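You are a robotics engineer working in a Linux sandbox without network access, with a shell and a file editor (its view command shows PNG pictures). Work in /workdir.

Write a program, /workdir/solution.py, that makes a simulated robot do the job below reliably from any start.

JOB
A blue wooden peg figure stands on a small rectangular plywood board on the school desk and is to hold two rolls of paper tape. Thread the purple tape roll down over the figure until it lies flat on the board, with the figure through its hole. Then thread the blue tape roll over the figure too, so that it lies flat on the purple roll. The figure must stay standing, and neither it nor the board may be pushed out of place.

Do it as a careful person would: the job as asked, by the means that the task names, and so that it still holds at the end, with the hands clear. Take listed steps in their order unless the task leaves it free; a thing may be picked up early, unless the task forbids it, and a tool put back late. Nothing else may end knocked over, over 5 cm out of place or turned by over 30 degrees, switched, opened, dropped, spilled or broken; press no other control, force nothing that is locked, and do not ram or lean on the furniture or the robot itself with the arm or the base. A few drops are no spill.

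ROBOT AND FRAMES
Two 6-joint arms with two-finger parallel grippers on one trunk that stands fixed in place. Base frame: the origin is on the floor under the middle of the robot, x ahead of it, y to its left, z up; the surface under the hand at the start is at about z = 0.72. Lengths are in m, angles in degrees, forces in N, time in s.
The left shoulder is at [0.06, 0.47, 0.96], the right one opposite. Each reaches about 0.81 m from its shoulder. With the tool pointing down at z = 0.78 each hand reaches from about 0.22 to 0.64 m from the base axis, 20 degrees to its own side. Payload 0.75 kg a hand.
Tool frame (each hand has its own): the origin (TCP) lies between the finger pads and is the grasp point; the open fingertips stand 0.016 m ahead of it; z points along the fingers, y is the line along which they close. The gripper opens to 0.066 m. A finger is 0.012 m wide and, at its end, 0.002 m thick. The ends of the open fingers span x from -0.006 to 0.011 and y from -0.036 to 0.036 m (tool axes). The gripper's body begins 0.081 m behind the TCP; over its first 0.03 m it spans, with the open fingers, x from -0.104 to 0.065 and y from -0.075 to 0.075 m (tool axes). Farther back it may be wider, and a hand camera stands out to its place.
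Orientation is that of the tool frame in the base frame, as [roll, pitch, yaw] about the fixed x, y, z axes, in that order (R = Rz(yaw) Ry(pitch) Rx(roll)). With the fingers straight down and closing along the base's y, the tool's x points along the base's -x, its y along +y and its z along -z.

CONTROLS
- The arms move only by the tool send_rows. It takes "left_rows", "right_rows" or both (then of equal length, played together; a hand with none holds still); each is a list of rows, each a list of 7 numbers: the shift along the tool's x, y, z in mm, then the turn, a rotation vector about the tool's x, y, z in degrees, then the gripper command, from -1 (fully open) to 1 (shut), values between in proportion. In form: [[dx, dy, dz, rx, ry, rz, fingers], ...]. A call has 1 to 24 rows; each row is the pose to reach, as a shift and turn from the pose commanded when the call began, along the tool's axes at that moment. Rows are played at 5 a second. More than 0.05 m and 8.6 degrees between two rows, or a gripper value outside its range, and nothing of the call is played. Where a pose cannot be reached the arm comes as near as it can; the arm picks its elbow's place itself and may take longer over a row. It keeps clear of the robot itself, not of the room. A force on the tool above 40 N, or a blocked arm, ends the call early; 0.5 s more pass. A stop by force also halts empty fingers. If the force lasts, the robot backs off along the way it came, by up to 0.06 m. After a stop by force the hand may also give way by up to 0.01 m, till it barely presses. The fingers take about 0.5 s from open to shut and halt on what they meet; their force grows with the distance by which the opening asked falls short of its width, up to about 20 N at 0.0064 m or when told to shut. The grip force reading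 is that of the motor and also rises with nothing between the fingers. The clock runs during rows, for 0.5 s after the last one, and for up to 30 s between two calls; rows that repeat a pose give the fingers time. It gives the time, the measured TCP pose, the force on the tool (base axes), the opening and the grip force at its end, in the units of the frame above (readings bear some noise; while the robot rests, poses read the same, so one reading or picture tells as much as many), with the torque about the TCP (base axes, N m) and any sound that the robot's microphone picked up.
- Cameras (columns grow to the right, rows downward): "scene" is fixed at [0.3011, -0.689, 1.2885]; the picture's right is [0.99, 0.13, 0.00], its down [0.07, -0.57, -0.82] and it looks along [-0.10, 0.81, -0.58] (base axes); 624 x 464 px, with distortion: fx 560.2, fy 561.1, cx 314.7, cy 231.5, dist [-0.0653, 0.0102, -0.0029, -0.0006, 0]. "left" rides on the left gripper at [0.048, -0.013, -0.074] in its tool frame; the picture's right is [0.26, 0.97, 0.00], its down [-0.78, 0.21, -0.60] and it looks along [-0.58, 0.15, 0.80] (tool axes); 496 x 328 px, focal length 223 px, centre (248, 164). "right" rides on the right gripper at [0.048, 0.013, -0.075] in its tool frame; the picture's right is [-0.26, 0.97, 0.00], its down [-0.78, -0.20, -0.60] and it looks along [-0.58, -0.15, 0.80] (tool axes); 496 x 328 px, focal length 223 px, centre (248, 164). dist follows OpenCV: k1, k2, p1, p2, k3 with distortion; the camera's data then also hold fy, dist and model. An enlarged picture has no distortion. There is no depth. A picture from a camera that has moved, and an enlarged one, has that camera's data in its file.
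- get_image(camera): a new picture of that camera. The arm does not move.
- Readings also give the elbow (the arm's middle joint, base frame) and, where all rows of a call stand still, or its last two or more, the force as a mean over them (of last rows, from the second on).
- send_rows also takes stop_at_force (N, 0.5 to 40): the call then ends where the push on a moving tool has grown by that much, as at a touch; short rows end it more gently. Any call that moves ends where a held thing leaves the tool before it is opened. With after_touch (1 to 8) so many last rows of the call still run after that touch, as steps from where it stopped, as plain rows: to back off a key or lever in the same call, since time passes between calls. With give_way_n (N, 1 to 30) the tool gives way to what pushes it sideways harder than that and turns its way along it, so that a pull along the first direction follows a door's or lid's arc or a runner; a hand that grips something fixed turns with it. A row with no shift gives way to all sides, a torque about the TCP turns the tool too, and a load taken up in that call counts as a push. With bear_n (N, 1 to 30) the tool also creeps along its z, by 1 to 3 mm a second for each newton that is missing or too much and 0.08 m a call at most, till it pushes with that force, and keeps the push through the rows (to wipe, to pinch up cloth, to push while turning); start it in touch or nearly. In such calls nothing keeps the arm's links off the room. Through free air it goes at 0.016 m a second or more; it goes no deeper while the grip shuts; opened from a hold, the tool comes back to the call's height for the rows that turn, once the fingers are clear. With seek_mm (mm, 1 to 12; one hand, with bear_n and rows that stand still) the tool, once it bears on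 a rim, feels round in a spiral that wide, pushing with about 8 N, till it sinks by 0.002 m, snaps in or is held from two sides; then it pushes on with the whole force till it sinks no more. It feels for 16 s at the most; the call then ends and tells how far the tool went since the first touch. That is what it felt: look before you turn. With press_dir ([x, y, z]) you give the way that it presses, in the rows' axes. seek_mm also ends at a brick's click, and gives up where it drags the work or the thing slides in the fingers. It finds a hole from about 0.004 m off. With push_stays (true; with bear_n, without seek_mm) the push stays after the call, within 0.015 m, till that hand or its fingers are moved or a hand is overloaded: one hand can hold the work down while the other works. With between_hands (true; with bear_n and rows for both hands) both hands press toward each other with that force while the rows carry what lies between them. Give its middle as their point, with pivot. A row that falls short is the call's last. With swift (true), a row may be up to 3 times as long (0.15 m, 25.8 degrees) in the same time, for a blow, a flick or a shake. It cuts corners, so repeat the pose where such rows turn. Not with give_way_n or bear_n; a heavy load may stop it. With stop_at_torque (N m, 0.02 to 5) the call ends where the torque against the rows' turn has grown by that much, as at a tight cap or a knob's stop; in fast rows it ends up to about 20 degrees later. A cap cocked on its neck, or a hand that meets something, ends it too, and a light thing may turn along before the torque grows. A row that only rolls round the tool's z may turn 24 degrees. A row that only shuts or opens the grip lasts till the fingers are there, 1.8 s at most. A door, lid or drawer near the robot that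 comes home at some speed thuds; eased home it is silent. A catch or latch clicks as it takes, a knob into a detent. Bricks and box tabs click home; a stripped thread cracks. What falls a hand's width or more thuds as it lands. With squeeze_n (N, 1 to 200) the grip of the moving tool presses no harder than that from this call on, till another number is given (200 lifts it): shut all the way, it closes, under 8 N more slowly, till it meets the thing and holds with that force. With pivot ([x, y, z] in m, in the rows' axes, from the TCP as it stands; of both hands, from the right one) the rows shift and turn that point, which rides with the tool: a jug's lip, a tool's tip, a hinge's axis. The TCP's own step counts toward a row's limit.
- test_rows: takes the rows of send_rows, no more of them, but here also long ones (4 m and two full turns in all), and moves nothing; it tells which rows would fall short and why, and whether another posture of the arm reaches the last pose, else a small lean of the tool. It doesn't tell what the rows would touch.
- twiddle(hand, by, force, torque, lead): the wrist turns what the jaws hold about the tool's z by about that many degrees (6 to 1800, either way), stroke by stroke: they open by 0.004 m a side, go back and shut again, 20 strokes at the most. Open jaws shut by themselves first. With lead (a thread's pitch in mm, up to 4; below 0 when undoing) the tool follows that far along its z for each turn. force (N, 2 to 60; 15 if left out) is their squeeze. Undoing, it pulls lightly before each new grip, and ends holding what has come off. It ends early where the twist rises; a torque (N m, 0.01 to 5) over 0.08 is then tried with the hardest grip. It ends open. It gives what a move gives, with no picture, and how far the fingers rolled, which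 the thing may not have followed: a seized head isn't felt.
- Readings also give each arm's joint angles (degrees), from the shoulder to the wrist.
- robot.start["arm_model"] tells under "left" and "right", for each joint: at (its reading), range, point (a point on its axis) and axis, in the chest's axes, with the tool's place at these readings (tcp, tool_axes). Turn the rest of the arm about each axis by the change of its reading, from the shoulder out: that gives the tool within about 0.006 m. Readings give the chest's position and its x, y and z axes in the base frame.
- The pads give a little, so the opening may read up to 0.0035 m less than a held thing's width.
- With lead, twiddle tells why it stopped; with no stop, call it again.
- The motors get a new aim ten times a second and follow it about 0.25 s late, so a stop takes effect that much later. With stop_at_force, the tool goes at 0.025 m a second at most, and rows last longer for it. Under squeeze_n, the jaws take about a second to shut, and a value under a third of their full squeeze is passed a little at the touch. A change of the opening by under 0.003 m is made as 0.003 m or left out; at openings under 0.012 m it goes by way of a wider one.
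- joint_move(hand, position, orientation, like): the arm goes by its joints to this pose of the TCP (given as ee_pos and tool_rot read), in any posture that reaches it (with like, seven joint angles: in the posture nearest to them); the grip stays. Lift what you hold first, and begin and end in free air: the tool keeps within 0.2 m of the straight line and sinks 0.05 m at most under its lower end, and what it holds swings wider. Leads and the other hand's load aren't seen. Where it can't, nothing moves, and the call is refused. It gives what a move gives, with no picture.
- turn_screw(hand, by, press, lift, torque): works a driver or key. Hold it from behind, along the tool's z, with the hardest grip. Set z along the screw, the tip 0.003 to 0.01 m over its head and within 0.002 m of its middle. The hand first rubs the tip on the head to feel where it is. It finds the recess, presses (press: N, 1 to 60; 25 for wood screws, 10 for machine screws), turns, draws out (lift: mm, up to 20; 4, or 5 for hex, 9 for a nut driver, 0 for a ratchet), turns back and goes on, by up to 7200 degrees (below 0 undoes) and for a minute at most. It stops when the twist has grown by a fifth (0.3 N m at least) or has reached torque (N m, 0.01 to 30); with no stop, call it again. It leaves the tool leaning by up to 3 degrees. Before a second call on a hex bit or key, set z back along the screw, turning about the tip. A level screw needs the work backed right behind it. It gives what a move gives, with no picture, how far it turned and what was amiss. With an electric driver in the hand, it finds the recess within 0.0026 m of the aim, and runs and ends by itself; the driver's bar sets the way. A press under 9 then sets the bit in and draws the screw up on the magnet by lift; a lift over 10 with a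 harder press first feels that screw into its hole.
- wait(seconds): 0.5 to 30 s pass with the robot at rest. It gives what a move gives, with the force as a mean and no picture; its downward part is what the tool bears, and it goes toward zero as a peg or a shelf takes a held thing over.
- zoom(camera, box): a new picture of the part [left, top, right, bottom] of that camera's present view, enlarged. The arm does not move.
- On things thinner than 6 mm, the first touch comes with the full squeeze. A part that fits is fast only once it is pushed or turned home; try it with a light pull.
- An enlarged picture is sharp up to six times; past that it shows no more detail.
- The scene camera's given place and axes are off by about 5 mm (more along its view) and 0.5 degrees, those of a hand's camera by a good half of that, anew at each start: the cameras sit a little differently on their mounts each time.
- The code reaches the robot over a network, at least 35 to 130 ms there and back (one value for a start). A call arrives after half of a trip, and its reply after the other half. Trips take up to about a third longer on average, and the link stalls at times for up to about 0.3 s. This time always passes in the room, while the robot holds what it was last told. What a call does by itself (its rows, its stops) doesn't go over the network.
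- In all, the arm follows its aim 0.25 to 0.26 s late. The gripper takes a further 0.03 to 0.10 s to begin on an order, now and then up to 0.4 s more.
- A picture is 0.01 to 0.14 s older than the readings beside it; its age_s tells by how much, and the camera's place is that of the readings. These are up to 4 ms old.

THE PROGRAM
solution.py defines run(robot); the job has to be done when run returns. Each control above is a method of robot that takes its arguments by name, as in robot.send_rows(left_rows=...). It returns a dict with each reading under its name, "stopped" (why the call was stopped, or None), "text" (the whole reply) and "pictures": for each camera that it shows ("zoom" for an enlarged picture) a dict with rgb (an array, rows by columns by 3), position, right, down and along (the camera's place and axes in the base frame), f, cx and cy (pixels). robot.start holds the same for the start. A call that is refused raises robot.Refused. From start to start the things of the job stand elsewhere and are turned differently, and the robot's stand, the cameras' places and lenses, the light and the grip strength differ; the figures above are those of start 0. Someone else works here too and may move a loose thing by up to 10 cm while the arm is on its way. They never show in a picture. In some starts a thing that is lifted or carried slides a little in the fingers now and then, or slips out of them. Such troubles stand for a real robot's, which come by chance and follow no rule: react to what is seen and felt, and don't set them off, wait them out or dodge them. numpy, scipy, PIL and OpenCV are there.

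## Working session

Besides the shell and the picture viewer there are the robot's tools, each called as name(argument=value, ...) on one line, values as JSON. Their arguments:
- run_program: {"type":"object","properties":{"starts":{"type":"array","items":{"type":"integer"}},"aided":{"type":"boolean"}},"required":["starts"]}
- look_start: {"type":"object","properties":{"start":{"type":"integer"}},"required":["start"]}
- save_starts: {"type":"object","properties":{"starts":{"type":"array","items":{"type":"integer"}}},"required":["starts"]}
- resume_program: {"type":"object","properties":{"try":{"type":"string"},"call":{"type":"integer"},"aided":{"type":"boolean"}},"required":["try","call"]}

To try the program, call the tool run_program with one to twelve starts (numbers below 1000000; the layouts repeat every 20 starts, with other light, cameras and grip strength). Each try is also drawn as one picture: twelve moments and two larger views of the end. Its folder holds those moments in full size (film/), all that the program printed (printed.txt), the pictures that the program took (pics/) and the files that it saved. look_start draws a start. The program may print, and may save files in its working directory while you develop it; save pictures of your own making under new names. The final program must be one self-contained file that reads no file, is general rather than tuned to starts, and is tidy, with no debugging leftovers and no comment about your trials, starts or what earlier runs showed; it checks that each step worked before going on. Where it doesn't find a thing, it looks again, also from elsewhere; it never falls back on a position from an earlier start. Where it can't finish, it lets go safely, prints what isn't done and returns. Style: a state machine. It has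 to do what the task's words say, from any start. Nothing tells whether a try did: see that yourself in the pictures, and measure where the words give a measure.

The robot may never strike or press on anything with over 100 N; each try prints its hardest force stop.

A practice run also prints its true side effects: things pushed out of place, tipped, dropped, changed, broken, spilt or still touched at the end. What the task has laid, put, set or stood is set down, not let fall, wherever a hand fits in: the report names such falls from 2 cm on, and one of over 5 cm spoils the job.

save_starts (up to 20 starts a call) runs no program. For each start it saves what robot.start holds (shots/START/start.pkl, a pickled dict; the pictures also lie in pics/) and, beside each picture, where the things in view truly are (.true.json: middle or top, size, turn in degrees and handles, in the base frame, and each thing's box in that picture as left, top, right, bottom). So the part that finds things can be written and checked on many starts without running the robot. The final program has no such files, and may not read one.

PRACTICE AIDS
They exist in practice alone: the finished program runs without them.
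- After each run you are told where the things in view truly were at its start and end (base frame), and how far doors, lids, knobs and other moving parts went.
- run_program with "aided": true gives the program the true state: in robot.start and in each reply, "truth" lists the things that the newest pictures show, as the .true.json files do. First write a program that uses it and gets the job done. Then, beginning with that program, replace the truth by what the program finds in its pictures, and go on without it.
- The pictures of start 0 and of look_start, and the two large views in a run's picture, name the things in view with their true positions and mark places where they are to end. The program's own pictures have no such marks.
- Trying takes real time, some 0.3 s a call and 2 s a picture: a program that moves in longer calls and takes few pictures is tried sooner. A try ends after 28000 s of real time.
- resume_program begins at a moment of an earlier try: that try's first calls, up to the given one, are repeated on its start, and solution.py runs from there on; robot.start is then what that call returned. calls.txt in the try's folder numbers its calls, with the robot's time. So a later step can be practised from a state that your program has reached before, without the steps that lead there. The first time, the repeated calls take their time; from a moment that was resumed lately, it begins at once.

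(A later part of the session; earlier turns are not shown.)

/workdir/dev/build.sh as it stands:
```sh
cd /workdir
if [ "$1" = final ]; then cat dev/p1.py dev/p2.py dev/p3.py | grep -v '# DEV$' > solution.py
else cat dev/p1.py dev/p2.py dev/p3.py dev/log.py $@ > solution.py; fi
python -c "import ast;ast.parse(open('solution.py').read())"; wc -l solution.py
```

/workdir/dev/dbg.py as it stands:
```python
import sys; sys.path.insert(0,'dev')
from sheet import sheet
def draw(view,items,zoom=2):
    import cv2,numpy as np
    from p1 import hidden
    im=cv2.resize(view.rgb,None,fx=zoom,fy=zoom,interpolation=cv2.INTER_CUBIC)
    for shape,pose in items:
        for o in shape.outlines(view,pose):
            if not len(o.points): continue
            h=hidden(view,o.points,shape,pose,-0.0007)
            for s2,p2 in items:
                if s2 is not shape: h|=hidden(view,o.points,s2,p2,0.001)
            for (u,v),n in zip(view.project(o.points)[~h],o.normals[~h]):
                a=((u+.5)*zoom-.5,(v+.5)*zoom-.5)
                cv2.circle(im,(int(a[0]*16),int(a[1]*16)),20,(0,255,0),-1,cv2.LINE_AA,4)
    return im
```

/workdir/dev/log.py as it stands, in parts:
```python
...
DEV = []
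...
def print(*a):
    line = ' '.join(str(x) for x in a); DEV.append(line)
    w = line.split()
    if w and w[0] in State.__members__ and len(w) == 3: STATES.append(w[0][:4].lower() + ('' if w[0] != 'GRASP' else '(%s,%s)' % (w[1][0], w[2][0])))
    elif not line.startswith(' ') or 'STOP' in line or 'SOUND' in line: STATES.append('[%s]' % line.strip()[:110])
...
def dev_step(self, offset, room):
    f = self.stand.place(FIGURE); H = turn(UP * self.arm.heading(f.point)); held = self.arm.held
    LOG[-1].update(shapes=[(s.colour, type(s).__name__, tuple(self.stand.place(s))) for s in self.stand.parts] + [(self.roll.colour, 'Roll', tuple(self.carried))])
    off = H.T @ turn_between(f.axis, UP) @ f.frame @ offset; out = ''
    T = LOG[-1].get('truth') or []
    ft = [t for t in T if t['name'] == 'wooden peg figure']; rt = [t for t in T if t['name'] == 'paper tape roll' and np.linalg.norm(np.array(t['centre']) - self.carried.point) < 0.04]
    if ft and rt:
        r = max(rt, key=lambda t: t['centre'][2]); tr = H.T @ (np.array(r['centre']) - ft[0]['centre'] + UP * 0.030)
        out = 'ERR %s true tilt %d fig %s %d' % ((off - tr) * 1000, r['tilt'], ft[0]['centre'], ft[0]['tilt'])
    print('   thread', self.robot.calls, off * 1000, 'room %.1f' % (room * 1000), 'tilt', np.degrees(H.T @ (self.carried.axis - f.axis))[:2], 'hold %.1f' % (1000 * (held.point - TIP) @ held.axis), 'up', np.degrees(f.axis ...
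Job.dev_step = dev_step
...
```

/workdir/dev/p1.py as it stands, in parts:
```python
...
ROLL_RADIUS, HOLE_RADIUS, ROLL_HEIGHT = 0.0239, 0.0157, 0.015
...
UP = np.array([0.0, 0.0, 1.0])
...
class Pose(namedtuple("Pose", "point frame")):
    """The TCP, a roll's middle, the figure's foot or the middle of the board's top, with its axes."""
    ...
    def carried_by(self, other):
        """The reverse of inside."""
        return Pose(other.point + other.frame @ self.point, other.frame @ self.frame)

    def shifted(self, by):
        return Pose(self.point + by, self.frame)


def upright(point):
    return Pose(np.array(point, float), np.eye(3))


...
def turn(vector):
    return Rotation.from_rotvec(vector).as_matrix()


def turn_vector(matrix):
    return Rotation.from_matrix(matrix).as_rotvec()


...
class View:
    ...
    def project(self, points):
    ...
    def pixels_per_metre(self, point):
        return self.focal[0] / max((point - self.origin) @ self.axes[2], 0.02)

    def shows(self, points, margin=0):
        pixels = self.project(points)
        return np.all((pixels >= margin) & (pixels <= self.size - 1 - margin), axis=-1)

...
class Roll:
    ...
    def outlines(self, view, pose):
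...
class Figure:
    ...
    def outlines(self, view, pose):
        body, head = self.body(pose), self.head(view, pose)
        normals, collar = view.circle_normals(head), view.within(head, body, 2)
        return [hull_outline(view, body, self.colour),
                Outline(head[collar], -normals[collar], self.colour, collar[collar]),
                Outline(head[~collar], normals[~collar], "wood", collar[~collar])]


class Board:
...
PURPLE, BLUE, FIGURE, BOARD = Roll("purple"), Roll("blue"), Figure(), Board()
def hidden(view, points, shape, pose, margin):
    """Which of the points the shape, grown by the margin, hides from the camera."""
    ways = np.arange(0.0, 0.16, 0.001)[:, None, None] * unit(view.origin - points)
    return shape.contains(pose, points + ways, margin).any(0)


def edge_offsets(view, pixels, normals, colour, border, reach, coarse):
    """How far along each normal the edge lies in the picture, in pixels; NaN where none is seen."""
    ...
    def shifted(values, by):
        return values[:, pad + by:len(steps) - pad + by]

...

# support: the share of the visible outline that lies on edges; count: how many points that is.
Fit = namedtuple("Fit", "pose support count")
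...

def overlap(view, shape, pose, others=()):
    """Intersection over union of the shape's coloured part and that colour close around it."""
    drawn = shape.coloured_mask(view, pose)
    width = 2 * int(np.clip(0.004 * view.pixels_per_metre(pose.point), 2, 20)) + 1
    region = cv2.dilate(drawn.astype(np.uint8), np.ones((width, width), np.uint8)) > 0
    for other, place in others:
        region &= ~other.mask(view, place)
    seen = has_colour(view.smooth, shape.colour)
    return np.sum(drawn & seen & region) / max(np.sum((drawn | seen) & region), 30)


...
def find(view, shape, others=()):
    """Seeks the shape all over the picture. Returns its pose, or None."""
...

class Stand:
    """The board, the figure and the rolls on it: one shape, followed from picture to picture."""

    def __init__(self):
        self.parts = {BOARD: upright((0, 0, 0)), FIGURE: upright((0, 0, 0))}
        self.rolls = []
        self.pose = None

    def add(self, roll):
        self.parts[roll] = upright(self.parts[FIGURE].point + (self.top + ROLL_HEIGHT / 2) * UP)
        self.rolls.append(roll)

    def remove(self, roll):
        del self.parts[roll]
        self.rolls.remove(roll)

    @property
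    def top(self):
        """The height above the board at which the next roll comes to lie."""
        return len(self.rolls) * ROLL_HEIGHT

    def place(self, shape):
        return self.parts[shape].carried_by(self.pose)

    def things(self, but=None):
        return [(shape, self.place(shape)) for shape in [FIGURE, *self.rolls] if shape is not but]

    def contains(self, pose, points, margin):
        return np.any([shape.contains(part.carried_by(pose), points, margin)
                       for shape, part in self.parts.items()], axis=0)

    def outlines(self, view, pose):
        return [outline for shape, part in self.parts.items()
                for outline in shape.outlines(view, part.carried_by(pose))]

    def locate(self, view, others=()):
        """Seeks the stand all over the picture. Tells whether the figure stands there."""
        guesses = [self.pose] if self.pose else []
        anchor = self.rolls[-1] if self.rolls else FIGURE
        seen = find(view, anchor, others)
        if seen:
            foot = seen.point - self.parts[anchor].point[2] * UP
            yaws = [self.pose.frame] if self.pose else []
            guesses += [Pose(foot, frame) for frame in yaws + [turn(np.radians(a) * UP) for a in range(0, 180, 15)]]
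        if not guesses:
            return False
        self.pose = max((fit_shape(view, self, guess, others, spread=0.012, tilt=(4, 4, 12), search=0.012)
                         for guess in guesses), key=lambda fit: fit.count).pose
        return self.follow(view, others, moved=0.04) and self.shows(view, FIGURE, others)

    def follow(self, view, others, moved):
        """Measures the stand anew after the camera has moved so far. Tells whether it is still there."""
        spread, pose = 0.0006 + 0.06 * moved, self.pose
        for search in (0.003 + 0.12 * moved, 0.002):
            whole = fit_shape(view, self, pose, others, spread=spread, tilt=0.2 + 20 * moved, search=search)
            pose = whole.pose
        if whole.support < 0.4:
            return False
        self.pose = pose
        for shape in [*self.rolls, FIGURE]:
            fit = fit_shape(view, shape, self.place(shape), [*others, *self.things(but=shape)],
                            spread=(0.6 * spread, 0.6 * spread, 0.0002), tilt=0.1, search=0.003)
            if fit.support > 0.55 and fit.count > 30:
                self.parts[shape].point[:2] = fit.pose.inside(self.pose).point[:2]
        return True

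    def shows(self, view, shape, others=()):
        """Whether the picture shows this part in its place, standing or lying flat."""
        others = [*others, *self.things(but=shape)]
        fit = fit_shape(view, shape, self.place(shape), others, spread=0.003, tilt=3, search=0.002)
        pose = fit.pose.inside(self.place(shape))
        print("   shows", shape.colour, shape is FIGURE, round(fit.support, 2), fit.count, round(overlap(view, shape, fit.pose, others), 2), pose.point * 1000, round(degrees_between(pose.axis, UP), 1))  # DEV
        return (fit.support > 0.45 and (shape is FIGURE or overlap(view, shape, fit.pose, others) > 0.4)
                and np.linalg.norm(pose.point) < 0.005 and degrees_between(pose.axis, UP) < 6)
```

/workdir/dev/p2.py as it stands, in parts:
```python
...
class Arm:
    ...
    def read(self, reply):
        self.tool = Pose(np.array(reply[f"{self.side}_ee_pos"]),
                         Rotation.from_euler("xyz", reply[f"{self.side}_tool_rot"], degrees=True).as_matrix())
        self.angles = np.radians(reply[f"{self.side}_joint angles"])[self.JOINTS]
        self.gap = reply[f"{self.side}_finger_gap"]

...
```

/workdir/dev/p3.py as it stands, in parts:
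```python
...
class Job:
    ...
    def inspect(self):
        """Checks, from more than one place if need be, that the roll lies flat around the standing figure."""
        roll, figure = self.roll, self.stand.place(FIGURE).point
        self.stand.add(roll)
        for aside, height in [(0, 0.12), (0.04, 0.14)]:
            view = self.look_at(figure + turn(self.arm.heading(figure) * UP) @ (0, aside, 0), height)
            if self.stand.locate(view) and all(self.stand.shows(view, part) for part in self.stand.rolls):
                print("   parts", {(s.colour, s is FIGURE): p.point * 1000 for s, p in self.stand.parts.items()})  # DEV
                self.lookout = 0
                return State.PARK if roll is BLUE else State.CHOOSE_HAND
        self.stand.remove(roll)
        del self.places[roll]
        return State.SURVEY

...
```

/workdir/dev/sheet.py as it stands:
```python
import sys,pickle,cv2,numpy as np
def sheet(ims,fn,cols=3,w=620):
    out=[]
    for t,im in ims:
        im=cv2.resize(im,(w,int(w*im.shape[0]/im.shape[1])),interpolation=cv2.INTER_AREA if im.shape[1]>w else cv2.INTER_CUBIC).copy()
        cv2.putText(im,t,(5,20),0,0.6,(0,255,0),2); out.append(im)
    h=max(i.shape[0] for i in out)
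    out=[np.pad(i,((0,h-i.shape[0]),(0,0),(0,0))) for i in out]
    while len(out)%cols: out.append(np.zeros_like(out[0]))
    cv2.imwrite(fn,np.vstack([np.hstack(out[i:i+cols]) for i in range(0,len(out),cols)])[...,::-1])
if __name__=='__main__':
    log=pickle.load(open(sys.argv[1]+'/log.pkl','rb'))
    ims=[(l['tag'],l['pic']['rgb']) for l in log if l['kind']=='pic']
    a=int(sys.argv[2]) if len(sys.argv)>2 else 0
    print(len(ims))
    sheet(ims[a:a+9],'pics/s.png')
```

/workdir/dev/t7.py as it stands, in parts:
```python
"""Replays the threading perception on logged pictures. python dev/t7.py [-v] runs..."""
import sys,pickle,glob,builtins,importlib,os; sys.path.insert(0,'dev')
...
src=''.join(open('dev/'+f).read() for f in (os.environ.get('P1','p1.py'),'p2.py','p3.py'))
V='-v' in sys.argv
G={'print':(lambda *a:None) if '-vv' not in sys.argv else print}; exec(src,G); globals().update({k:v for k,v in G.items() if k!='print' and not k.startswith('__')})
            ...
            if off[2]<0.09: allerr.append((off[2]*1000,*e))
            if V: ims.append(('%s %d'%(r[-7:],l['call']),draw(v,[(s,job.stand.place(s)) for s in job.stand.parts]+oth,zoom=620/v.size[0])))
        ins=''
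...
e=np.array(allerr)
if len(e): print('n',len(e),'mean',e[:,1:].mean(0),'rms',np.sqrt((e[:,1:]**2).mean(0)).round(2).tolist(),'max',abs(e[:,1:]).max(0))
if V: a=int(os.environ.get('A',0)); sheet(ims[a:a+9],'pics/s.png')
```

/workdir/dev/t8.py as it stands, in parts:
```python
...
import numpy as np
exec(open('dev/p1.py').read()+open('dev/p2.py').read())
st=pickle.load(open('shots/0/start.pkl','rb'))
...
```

```bash
cd /workdir; cp dev/p1.py dev/p1_v2.py; python dev/t7.py runs/008* runs/009* runs/010* > /tmp/before.txt; tail -1 /tmp/before.txt; python - <<'E'
s=open('dev/p1.py').read()
a=s.index("# support: the share"); b=s.index("def overlap(")
s=s[:a]+'''def edge_equations(view, shape, pose, others, reach, coarse):
    """For each point of the visible outline: the point, its pixels per metre across the outline, its offset."""
    equations = [np.zeros((0, 7))]
    for outline in shape.outlines(view, pose):
        usable = view.shows(outline.points, 4) & ~hidden(view, outline.points, shape, pose, -0.0007)
        for other, place in others:
            usable &= ~hidden(view, outline.points, other, place, 0.001)
        if usable.any():
            points, normals = outline.points[usable], outline.normals[usable]
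            pixels = view.project(points)
            gains = [np.sum((view.project(points + step) - pixels) * normals, 1) / 1e-5 for step in np.eye(3) * 1e-5]
            offsets = edge_offsets(view, pixels, normals, outline.colour, outline.border[usable], reach, coarse)
            equations.append(np.column_stack([points, *gains, offsets]))
    return np.split(np.vstack(equations), [3, 6], axis=1)


# support: the share of the visible outline that lies on edges; count: how many points that is.
Fit = namedtuple("Fit", "pose riders support count")


def fit_shape(view, shape, guess, others=(), spread=0.02, tilt=6.0, search=0.008, riders=(), slide=0.001):
    """Fits the shape's outlines to the picture's edges, beginning at and leaning on a guess.

    others are (shape, pose) pairs that may hide it. spread (m) and tilt (degrees) tell how far the
    guess may be off along and about its own axes, and search (m) how far to look for edges.
    riders are pairs that stand on it, in its frame; they may be off by slide (m) in its plane.
    """
    scale = view.pixels_per_metre(guess.point)
    noise = max(0.5, 0.00015 * scale)
    prior = np.eye(6 + 2 * len(riders)) / slide ** 2
    prior[:3, :3] = (guess.frame / np.square(spread)) @ guess.frame.T
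    prior[3:6, 3:6] = (guess.frame / np.square(np.radians(tilt))) @ guess.frame.T
    wide = int(search * scale)
    pose, seats, slid = guess, riders, np.zeros((len(riders), 2))
    for reach, coarse in [(reach, True) for reach in (wide, wide, wide // 2) if reach > 3] + [(4, False), (3, False)]:
        parts = [(shape, pose)] + [(rider, seat.carried_by(pose)) for rider, seat in seats]
        rows, offsets = [], []
        for number, part in enumerate(parts):
            points, gains, found = edge_equations(view, *part, [*others, *parts[:number], *parts[number + 1:]],
                                                  reach, coarse)
            slides = np.kron(np.eye(len(parts))[number, 1:], gains @ pose.frame[:, :2])
            rows.append(np.hstack([gains, np.cross(points - pose.point, gains), slides]))
            offsets.append(found[:, 0])
        rows, offsets = np.vstack(rows), np.concatenate(offsets)
        visible = len(offsets)
        if visible < 10:
            return Fit(guess, riders, 0.0, 0)
        rows, offsets = rows[np.isfinite(offsets)], offsets[np.isfinite(offsets)]
        drift = np.concatenate([guess.point - pose.point, turn_vector(guess.frame @ pose.frame.T), -slid.ravel()])
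        step = np.zeros(len(prior))
        for width in np.geomspace(reach, max(2 * noise, reach / 5), 5):
            # Neighbouring edge points share their errors, so each counts for a ninth.
            weights = 1 / (1 + ((offsets - rows @ step) / width) ** 2) ** 2 / (3 * noise) ** 2
            step = np.linalg.solve(rows.T @ (rows * weights[:, None]) + prior,
                                   rows.T @ (weights * offsets) + prior @ drift)
        pose, slid = Pose(pose.point + step[:3], turn(step[3:6]) @ pose.frame), slid + step[6:].reshape(-1, 2)
        seats = [(rider, seat.shifted(np.append(by, 0))) for (rider, seat), by in zip(riders, slid)]
    count = int(np.sum(abs(offsets - rows @ step) < 2 * noise))
    return Fit(pose, seats, count / visible, count)


'''+s[b:]
a=s.index("\nclass Stand:")
s=s[:a]+'''class Stand:
    """The board with the figure and the rolls on it, followed from picture to picture."""

    def __init__(self):
        self.pose = None  # the board's
        self.seats = {FIGURE: upright((0, 0, 0))}  # the poses on it

    @property
    def rolls(self):
        return [shape for shape in self.seats if shape is not FIGURE]

    @property
    def top(self):
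        """The height above the board at which the next roll comes to lie."""
        return len(self.rolls) * ROLL_HEIGHT

    def add(self, roll):
        self.seats[roll] = self.seats[FIGURE].shifted((self.top + ROLL_HEIGHT / 2) * UP)

    def remove(self, roll):
        del self.seats[roll]

    def place(self, shape):
        return self.seats[shape].carried_by(self.pose)

    def things(self, but=None):
        return [(shape, self.place(shape)) for shape in self.seats if shape is not but]

    def fit(self, view, guess, others, **leeway):
        return fit_shape(view, BOARD, guess, others, riders=list(self.seats.items()), **leeway)

    def locate(self, view, others=()):
        """Seeks the stand all over the picture. Tells whether the figure stands there."""
        guesses = [self.pose] if self.pose else []
        anchor = list(self.seats)[-1]
        seen = find(view, anchor, others)
        if seen:
            frames = [self.pose.frame] if self.pose else [turn(np.radians(yaw) * UP) for yaw in range(0, 180, 15)]
            guesses += [Pose(seen.point - frame @ self.seats[anchor].point, frame) for frame in frames]
        if not guesses:
            return False
        self.pose = max((self.fit(view, guess, others, spread=0.012, tilt=(3, 3, 12), search=0.012, slide=0.002)
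                         for guess in guesses), key=lambda fit: fit.count).pose
        return self.follow(view, others, moved=0.06) and self.shows(view, FIGURE, others)

    def follow(self, view, others, moved):
        """Measures the stand anew after the camera has moved so far. Tells whether it is still there."""
        pose = self.pose
        for search in (0.003 + 0.12 * moved, 0.003):
            fit = self.fit(view, pose, others, spread=0.0006 + 0.06 * moved, tilt=0.2 + 20 * moved, search=search,
                           slide=0.0005 + 0.03 * moved)
            pose = fit.pose
        if fit.support > 0.4:
            self.pose, self.seats = fit.pose, dict(fit.riders)
        return fit.support > 0.4

'''+s[s.index("    def shows(self, view, shape, others=()):"):]
open('dev/p1.py','w').write(s)
for f in ('dev/p3.py','dev/log.py','dev/t7.py'):
    t=open(f).read()
    t=t.replace("self.stand.parts.items()","self.stand.seats.items()").replace("self.stand.parts[FIGURE]","self.stand.seats[FIGURE]")
    t=t.replace("for s in self.stand.parts] +","for s in self.stand.seats] + [('plywood', 'Board', tuple(self.stand.pose))] +")
    t=t.replace("[(s,job.stand.place(s)) for s in job.stand.parts]","[(BOARD,job.stand.pose)]+job.stand.things()")
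    open(f,'w').write(t)
E
python dev/t7.py runs/008* runs/009* runs/010* > /tmp/after.txt; tail -1 /tmp/after.txt; grep -E 'start18|009_start14|009_start10|[LFH]-|False' /tmp/after.txt
```

```text
n 327 mean [-0.3  0.0  0.4] rms [1.16, 0.52, 0.7] max [ 11.0   3.6   2.5]
n 327 mean [-0.3  0.0  0.5] rms [0.95, 0.55, 0.71] max [ 4.9  2.3  2.8]
008_start2 r lean 9 15:L- 17:L- 19:L- 
009_start10 r lean 18 l104(-2.0 5.5 2.0) f83(-1.2 0.3 1.3) f66(-1.3 0.2 1.4) f55(-2.2 0.3 1.2) f45(-1.6 -0.2 0.9) f33(0.1 0.3 0.4) f15(-1.3 0.6 -0.1) f12(-0.7 0.1 0.3) f8(-1.4 0.5 0.2) INSPECT True [True]
009_start10 l lean 19 l94(0.5 -5.1 -3.0) f80(0.2 -1.3 0.6) f80(0.8 -1.3 1.0) f66(0.1 -1.2 0.3) f53(-1.8 -0.2 0.8) f41(-2.0 -0.5 0.6) f31(-1.2 0.2 1.1) f23(-1.0 -0.1 0.5) INSPECT True [True, True]
009_start14 r lean 17 l100(-3.1 5.7 0.8) f83(-0.3 0.6 1.1) f63(-0.7 0.6 1.5) f49(-1.8 -0.0 0.7) f37(-1.4 0.3 1.0) f26(0.1 -0.6 0.8) f16(0.5 -1.3 0.2) f12(0.7 -1.2 0.1) f11(0.8 -1.4 -0.0) f10(1.0 -1.4 -0.1) INSPECT True [True]
009_start14 l lean 19 l98(-6.6 0.1 -5.0) f83(4.9 2.3 -0.1) f78(4.1 0.6 0.1) f65(-0.0 -0.2 0.7) f52(-1.6 -0.2 0.2) f41(-0.4 -0.5 -0.0) f31(-0.5 0.3 0.3) f25(-0.1 0.3 0.5) INSPECT True [True, True]
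010_start18 r lean 9 l105(1.8 2.4 0.4) f84(-0.1 0.7 0.7) f84(-0.5 0.9 0.7) f65(-1.0 0.7 1.1) f52(-1.0 0.0 0.7) f39(0.1 0.0 0.9) f28(0.2 -0.7 0.3) f16(0.6 -1.1 0.5) f11(1.0 -1.8 -0.6) INSPECT True [True]
010_start18 r lean 14 l105(1.0 3.1 -3.3) f83(0.3 0.3 1.2) f80(-0.6 0.1 0.3) f67(-0.3 -0.1 0.8) f55(-1.1 -0.6 1.0) f41(-1.1 -0.5 0.5) f30(-0.6 0.3 0.2) f26(0.4 -0.6 -0.3) INSPECT True [True, True]
010_start19 r lean 9 15:L- l113(-2.4 2.0 0.9) f85(-0.3 1.3 0.5) f84(-0.1 1.1 0.7) f64(-0.5 0.1 0.6) f51(-0.8 0.2 -0.2) f41(-0.6 0.3 0.3) f40(-0.1 -0.4 0.1) f26(0.3 0.1 0.1) f14(0.5 -0.6 -0.5) f9(0.9 -0.0 0.1) INSPECT True [True]
```

```bash
cd /workdir; python - <<'E'
s=open('dev/t7.py').read()
s=s.replace("V='-v' in sys.argv","for kv in os.environ.get('SUB','').split(';'):\n    if kv: a,b=kv.split('=>'); assert a in src,a; src=src.replace(a,b)\nV='-v' in sys.argv")
s=s.replace("if V: a=int","if len(e):\n    for lo,hi in ((75,90),(60,75),(47,60),(35,47),(20,35),(0,20)):\n        m=(e[:,0]>=lo)&(e[:,0]<hi); print('h',lo,e[m,1:].mean(0),e[m,1:].std(0),end=' ')\n    print()\nif V: a=int")
open('dev/t7.py','w').write(s)
E
time (for sub in "" "0.050, 0.0102=>0.0506, 0.0102" "0.050, 0.0102=>0.0512, 0.0102" "0.050, 0.0102=>0.0506, 0.0105"; do (SUB="$sub" python dev/t7.py runs/009* runs/010* | tail -2 | sed "s/^n/$sub n/") ; done)
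```

```text
 n 240 mean [-0.3  0.0  0.5] rms [0.94, 0.58, 0.71] max [ 4.9  2.3  2.6]
h 75 [ 0.1  0.2  0.7] [ 1.1  0.7  0.5] h 60 [-0.5  0.2  0.8] [ 0.6  0.6  0.5] h 47 [-1.1  0.2  0.7] [ 0.5  0.3  0.3] h 35 [-0.8  0.1  0.5] [ 0.6  0.5  0.5] h 20 [-0.2  0.0  0.4] [ 0.6  0.4  0.4] h 0 [ 0.3 -0.5  0.1] [ 0.8  0.6  0.4] 
0.050, 0.0102=>0.0506, 0.0102 n 240 mean [ 0.1  0.1  0.7] rms [1.26, 0.9, 0.88] max [ 7.8  7.0  3.3]
h 75 [ 0.6  0.3  0.8] [ 1.7  1.4  0.6] h 60 [ 0.2  0.2  0.8] [ 1.4  1.0  0.6] h 47 [-0.4  0.2  0.8] [ 1.2  0.7  0.3] h 35 [-0.2  0.2  0.7] [ 1.3  0.7  0.5] h 20 [ 0.1  0.0  0.7] [ 0.9  0.5  0.4] h 0 [ 0.0 -0.3  0.6] [ 0.7  0.5  0.5] 
0.050, 0.0102=>0.0512, 0.0102 n 240 mean [ 0.5 -0.0  0.9] rms [1.79, 1.17, 1.09] max [ 10.4   6.8   3.5]
h 75 [ 1.2  0.1  0.8] [ 2.2  1.6  0.6] h 60 [ 0.8  0.1  0.9] [ 1.7  1.3  0.6] h 47 [ 0.3 -0.0  0.9] [ 1.7  1.2  0.4] h 35 [ 0.3 -0.0  0.9] [ 1.7  1.0  0.5] h 20 [ 0.4 -0.1  1.0] [ 1.3  0.9  0.5] h 0 [-0.0 -0.3  1.1] [ 1.3  0.8  0.7] 
0.050, 0.0102=>0.0506, 0.0105 n 240 mean [-0.5  0.1  1.1] rms [1.11, 0.49, 1.2] max [ 5.4  3.4  3.2]
h 75 [ 0.3  0.2  0.8] [ 1.2  0.7  0.6] h 60 [ 0.3  0.1  0.9] [ 0.6  0.3  0.6] h 47 [-0.3 -0.0  0.9] [ 0.5  0.4  0.3] h 35 [-0.6  0.1  1.1] [ 0.6  0.4  0.5] h 20 [-1.1  0.1  1.3] [ 0.7  0.3  0.5] h 0 [-1.4  0.2  1.3] [ 0.7  0.5  0.4] 
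real	6m31.178s
user	6m23.660s
sys	0m0.631s
```

```bash
cd /workdir; (SUB="0.050, 0.0102=>0.0506, 0.0102" python dev/t7.py runs/009* > /tmp/a.txt &  SUB="0.050, 0.0102=>0.0506, 0.0102" python dev/t7.py runs/010* > /tmp/b.txt; wait); cat /tmp/a.txt /tmp/b.txt | grep -E 'f[0-9]+\((-?[3-9]\.|-?[0-9.]+ -?[3-9]\.)'
```

```text
009_start14 l lean 19 l98(-6.0 0.6 -5.2) f83(7.8 5.2 -0.1) f77(7.6 7.0 -0.0) f66(7.5 5.1 1.1) f52(5.9 3.5 0.4) f42(6.4 3.3 0.6) f31(4.6 2.4 0.5) f25(2.2 0.9 0.2) INSPECT True [True, True]
```

```bash
cd /workdir; A=9 SUB="0.050, 0.0102=>0.0506, 0.0102" python dev/t7.py -v runs/009_start14 | head -0; grep -E 'grasp|thread|parts' runs/009_start14/dev.txt | tail -13 | cut -c1-170 | sed -E 's/ +/ /g'
```

```text
 parts {('plywood', False): array([ 0.0, 0.0, 0.0]), ('glossy blue', True): array([-0.4, 1.2, 0.0]), ('purple', False): array([ 0.0, 1.6, 7.5])}
 grasp 0.045 miss [ 0.7 -2.1 43.7] axis [-2.3 -1.5] z -1.7 shift [-1.8 1.3 3.7]
 grasp 0.018 miss [ 1.0 2.0 17.7] axis [-2.1 -1.6] z -1.3 shift [-1.8 1.3 3.7]
 grasp 0.0 miss [ 1.2 -0.0 0.8] axis [-1.9 -1.6] z -1.1 shift [-1.8 1.3 3.7]
 thread 52 [-45.6 -67.0 109.0] room 83.5 tilt [ 1.1 2.0] hold 3.8 up [-1.5 -1.0] figoff [-0.4 1.2] ERR [-7.6 -2.2 5.0] true tilt 4 fig [0.462, -0.008, 0.758] 0
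 thread 54 [ 9.3 1.5 83.1] room 57.2 tilt [ 1.0 2.7] hold 4.1 up [-2.6 -1.3] figoff [-0.3 1.2] ERR [ 1.7 -1.2 -0.9] true tilt 3 fig [0.462, -0.008, 0.758] 0
 thread 56 [-1.4 1.1 77.3] room 52.6 tilt [ 0.5 -0.0] hold 4.2 up [-2.7 -1.2] figoff [-0.3 1.2] ERR [ 1.6 -0.1 -0.7] true tilt 1 fig [0.462, -0.008, 0.758] 0
 thread 58 [-1.2 0.7 65.0] room 40.3 tilt [ 0.5 -0.0] hold 4.1 up [-2.6 -1.5] figoff [-0.3 1.2] ERR [ 0.9 0.2 0.0] true tilt 0 fig [0.462, -0.008, 0.758] 0
 thread 60 [-1.7 0.7 50.8] room 26.0 tilt [ 0.7 0.1] hold 3.6 up [-2.4 -1.7] figoff [-0.4 1.1] ERR [ 0.4 0.1 -1.2] true tilt 1 fig [0.462, -0.008, 0.758] 0
 thread 62 [ 1.5 0.5 41.1] room 16.5 tilt [ 0.2 0.2] hold 4.1 up [-2.5 -1.6] figoff [-0.3 1.2] ERR [ 0.9 -0.3 -0.9] true tilt 0 fig [0.462, -0.008, 0.758] 0
 thread 64 [-0.6 1.0 30.7] room 6.1 tilt [ 0.3 -0.1] hold 4.1 up [-2.3 -1.7] figoff [-0.2 1.2] ERR [ 0.2 0.3 -0.3] true tilt 0 fig [0.462, -0.008, 0.758] 0
 thread 66 [ 1.8 0.2 25.1] room 0.2 tilt [ 0.2 0.1] hold 4.5 up [-2.3 -1.7] figoff [-0.1 1.3] ERR [ 0.4 0.1 0.1] true tilt 0 fig [0.462, -0.008, 0.758] 0
 parts {('plywood', False): array([ 0.0, 0.0, 0.0]), ('glossy blue', True): array([ 0.5, 2.3, 0.0]), ('purple', False): array([ 2.7, 1.4, 7.5]), ('blue', False): Exception ignored on flushing sys.stdout:
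BrokenPipeError: [Errno 32] Broken pipe
```

View /workdir/pics/s.png

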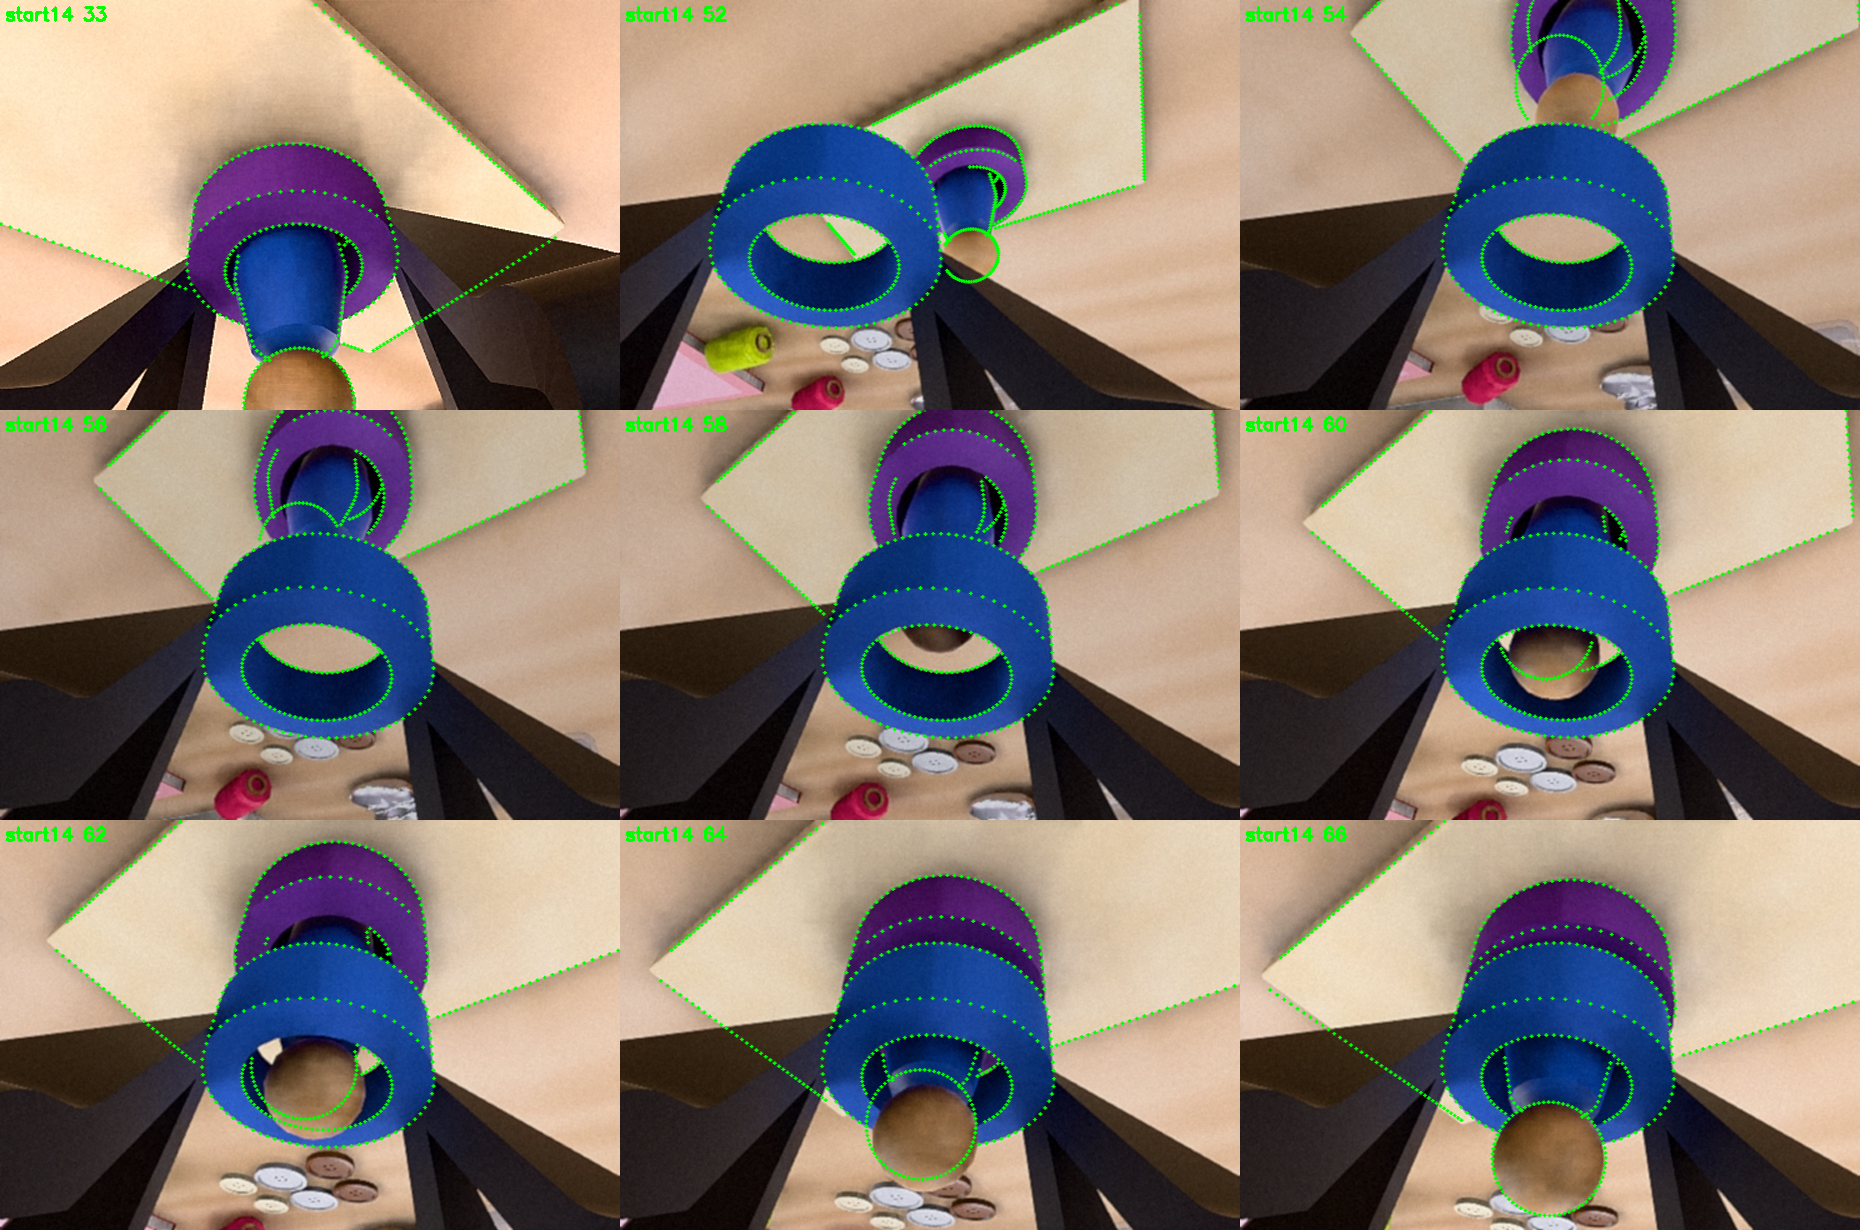

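```bash
cd /workdir; python - <<'E'
s=open('dev/p1.py').read()
s=s.replace('''# support: the share of the visible outline that lies on edges; count: how many points that is.
Fit = namedtuple("Fit", "pose riders support count")''','''# count: how many points of the visible outline lie on edges; support: their share of it;
# weakest: that share for the worst of the parts that are in fair view.
Fit = namedtuple("Fit", "pose riders count support weakest")''')
s=s.replace('''        rows, offsets = np.vstack(rows), np.concatenate(offsets)
        visible = len(offsets)
        if visible < 10:
            return Fit(guess, riders, 0.0, 0)
        rows, offsets = rows[np.isfinite(offsets)], offsets[np.isfinite(offsets)]
''','''        visible = np.array([len(found) for found in offsets])
        if visible.sum() < 10:
            return Fit(guess, riders, 0, 0.0, 0.0)
        seen = np.isfinite(np.concatenate(offsets))
        rows, offsets = np.vstack(rows)[seen], np.concatenate(offsets)[seen]
''')
s=s.replace('''    count = int(np.sum(abs(offsets - rows @ step) < 2 * noise))
    return Fit(pose, seats, count / visible, count)
''','''    owners = np.repeat(np.arange(len(parts)), visible)[seen]
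    counts = np.bincount(owners[abs(offsets - rows @ step) < 2 * noise], minlength=len(parts))
    print("   partsup", np.round(counts / np.maximum(visible, 1), 2).tolist(), visible.tolist()) if len(riders) and search == 0.003 and slide > 0.0003 else None  # DEV
    return Fit(pose, seats, counts.sum(), counts.sum() / visible.sum(),
               np.min(counts / np.maximum(visible, 1), where=visible >= 30, initial=1))
''')
a=s.index("        self.pose = max((self.fit(view, guess"); b=s.index("    def shows(self, view, shape, others=()):")
s=s[:a]+'''        self.pose = max((self.fit(view, guess, others, spread=0.012, tilt=(3, 3, 12), search=0.012, slide=0.0003)
                         for guess in guesses), key=lambda fit: fit.count).pose
        return self.follow(view, others, moved=0.06, slide=0.002) and self.shows(view, FIGURE, others)

    def follow(self, view, others, moved, slide=0.0008):
        """Measures the stand anew after the camera has moved so far. Tells whether all of it fits."""
        leeway = dict(spread=0.0006 + 0.06 * moved, tilt=0.2 + 15 * moved)
        fit = self.fit(view, self.pose, others, search=0.003 + 0.15 * moved, slide=0.0002, **leeway)
        fit = self.fit(view, fit.pose, others, search=0.003, slide=slide, **leeway)
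        if fit.support > 0.4:
            self.pose, self.seats = fit.pose, dict(fit.riders)
        return fit.support > 0.4 and fit.weakest > 0.3

'''+s[b:]
open('dev/p1.py','w').write(s)
E
cat > dev/both.sh <<'E'
# both.sh "SUB1" "SUB2" runs...
a="$1"; b="$2"; shift; shift
SUB="$a" python dev/t7.py -vv "$@" > /tmp/a.txt & SUB="$b" python dev/t7.py -vv "$@" > /tmp/b.txt; wait
for f in /tmp/a.txt /tmp/b.txt; do tail -2 $f; grep -v '^ ' $f | grep -E 'f[0-9]+\((-?[3-9]\.|-?[0-9.]+ -?[3-9]\.)|[LFH]-|False'; done
E
sh dev/both.sh "" "0.050, 0.0102=>0.0505, 0.0102" runs/008* runs/009* runs/010*; python - <<'E'
import re,numpy as np
P={}
for l in open('/tmp/a.txt'):
    if 'partsup' in l:
        a,b=[eval(x) for x in re.findall(r'\[.*?\]',l)]
        for k,(s,v) in enumerate(zip(a,b)):
            if v>=30: P.setdefault(k,[]).append(s)
for k in P: print(k,len(P[k]),np.percentile(P[k],[0,1,5,25,50]).round(2))
E
```

```text
n 327 mean [-0.4  0.1  0.5] rms [0.97, 0.77, 0.7] max [ 5.5  5.8  2.3]
h 75 [-0.4  0.4  0.6] [ 1.1  1.3  0.5] h 60 [-0.6  0.3  0.8] [ 0.4  0.6  0.5] h 47 [-1.2  0.2  0.7] [ 0.6  0.4  0.3] h 35 [-0.7  0.1  0.5] [ 0.6  0.5  0.5] h 20 [-0.2 -0.0  0.4] [ 0.6  0.4  0.4] h 0 [ 0.3 -0.4  0.1] [ 0.8  0.5  0.4] 
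008_start10 r lean 21 l97(-0.1 -0.1 -1.0) f104(0.1 0.1 1.5) f141(-3.3 2.1 1.6) 
008_start2 r lean 9 15:L- 17:L- 19:L- 
008_start7 r lean 10 l102(0.2 0.9 0.6) f110(-2.0 0.2 0.6) f143(3.9 -5.3 0.4) f82(0.0 -0.1 0.8) f82(-0.1 0.0 0.7) f64(-0.8 0.4 0.8) f53(-0.2 0.2 1.2) f41(-0.5 0.4 0.5) f31(-0.5 0.4 0.4) f19(1.0 0.5 -0.3) f13(0.9 -0.9 -0.4) f8(-0.1 -0.4 0.9) INSPECT True [True]
008_start8 r lean 29 l93(-1.2 0.2 1.3) f109(0.1 1.3 1.3) f142(-3.2 2.2 3.4) f86(-0.4 0.2 0.9) f99(-1.3 0.0 1.1) f110(0.1 0.3 0.9) f83(-0.9 0.4 1.6) f64(-1.1 0.4 2.3) f49(-1.8 0.2 -0.2) f38(-1.3 0.4 0.5) f25(-0.2 -0.7 -0.3) f14(-0.0 -0.5 -0.0) f8(0.7 -0.9 0.1) INSPECT True [True]
009_start10 l lean 19 l95(-0.4 -5.3 -1.4) f80(-0.0 -3.4 0.1) f79(0.4 -3.4 0.4) f65(0.1 -1.7 -0.0) f53(-1.7 -0.3 0.6) f41(-1.8 -0.3 0.5) f30(-0.9 0.5 0.9) f23(-0.6 0.1 0.2) INSPECT True [True, True]
010_start19 r lean 9 15:L- l113(-2.4 2.0 0.9) f85(-0.4 2.0 0.5) f84(-0.1 1.5 0.7) f64(-0.5 0.1 0.6) f51(-0.8 0.2 -0.2) f41(-0.7 0.3 0.3) f40(-0.1 -0.4 0.1) f26(0.2 0.1 0.2) f14(0.4 -0.6 -0.5) f9(0.9 0.0 0.1) INSPECT True [True]
010_start22 r lean 9 l100(-3.9 1.9 -0.9) f81(-5.5 5.8 0.8) f78(-5.3 3.9 1.5) f66(-1.3 1.1 1.4) f55(-2.1 0.5 1.1) f43(-0.2 0.4 -0.0) f33(0.5 -0.5 0.1) f22(1.7 -0.8 -0.3) f14(1.7 -1.1 -0.4) f8(1.7 -1.0 0.4) INSPECT True [True]
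n 327 mean [-0.2  0.1  0.7] rms [0.86, 0.74, 0.85] max [ 5.2  5.7  2.7]
h 75 [-0.1  0.4  0.7] [ 1.1  1.3  0.5] h 60 [-0.2  0.2  0.9] [ 0.4  0.6  0.5] h 47 [-0.8  0.1  0.8] [ 0.5  0.4  0.3] h 35 [-0.4  0.1  0.7] [ 0.6  0.4  0.5] h 20 [-0.1 -0.1  0.7] [ 0.6  0.4  0.3] h 0 [ 0.0 -0.3  0.6] [ 1.2  0.5  0.6] 
008_start2 r lean 9 15:L- 17:L- 19:L- 
008_start2 r lean 9 l98(0.6 1.3 0.4) f104(-0.3 0.4 -0.3) f139(3.3 -0.2 -1.0) f86(1.5 -0.2 0.2) f98(0.7 1.3 -0.1) f108(0.8 0.4 0.1) f140(2.5 0.5 -0.2) f86(0.9 -0.5 0.0) f97(0.9 0.9 -0.3) f107(0.0 0.1 0.5) f140(2.8 -0.3 0.2) f86(1.0 -0.2 0.1) f99(0.6 0.4 0.2) f109(0.4 0.6 0.1) f140(2.2 0.3 0.1) f86(1.2 -0.1 0.1) 
008_start7 r lean 10 l102(0.4 0.9 0.7) f110(-1.9 0.4 0.6) f143(4.4 -5.1 0.8) f82(0.5 -0.2 0.8) f82(0.3 -0.1 0.7) f64(-0.4 0.3 0.9) f53(0.1 0.1 1.2) f41(-0.3 0.3 0.5) f31(-0.3 0.3 0.5) f20(0.7 0.4 0.2) f13(0.8 -0.9 -0.0) f8(0.7 -0.8 0.2) INSPECT True [True]
009_start10 r lean 18 l103(2.4 1.7 1.7) f83(-0.8 -0.4 1.3) f66(-0.7 -0.0 1.5) f55(-1.6 0.2 1.3) f46(-1.3 -0.3 1.1) f34(-0.3 0.4 1.1) f18(-3.6 0.9 2.1) f14(-3.3 0.4 2.4) f10(-4.0 0.8 2.2) INSPECT True [True]
009_start10 l lean 19 l96(-0.2 -5.1 -0.8) f80(0.2 -3.4 0.1) f79(0.8 -3.3 0.4) f65(0.8 -1.9 -0.0) f53(-1.0 -0.1 0.7) f41(-1.1 -0.1 0.5) f31(-0.4 0.6 1.0) f23(-0.2 0.1 0.4) INSPECT True [True, True]
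010_start19 r lean 9 15:L- l114(-2.1 2.2 1.4) f85(-0.4 2.1 0.5) f84(0.1 1.5 0.8) f64(-0.1 0.0 0.7) f51(-0.4 0.1 -0.1) f41(-0.5 0.2 0.5) f40(0.1 -0.4 0.4) f26(0.2 0.2 0.5) f14(0.3 -0.5 -0.2) f9(0.8 0.2 0.4) INSPECT True [True]
010_start22 r lean 9 l100(-3.7 1.6 -0.6) f81(-5.2 5.7 0.8) f78(-5.0 3.8 1.6) f66(-0.7 0.9 1.4) f55(-1.5 0.3 1.1) f44(0.1 0.3 0.1) f33(0.6 -0.5 0.3) f23(1.6 -0.7 0.1) f14(1.6 -1.0 -0.0) f8(1.6 -0.9 0.7) INSPECT True [True]
0 439 [0.14 0.44 0.6  0.73 0.84]
1 434 [0.32 0.39 0.49 0.66 0.76]
2 211 [0.53 0.61 0.69 0.88 0.94]
3 22 [0.89 0.89 0.9  0.93 0.95]
```

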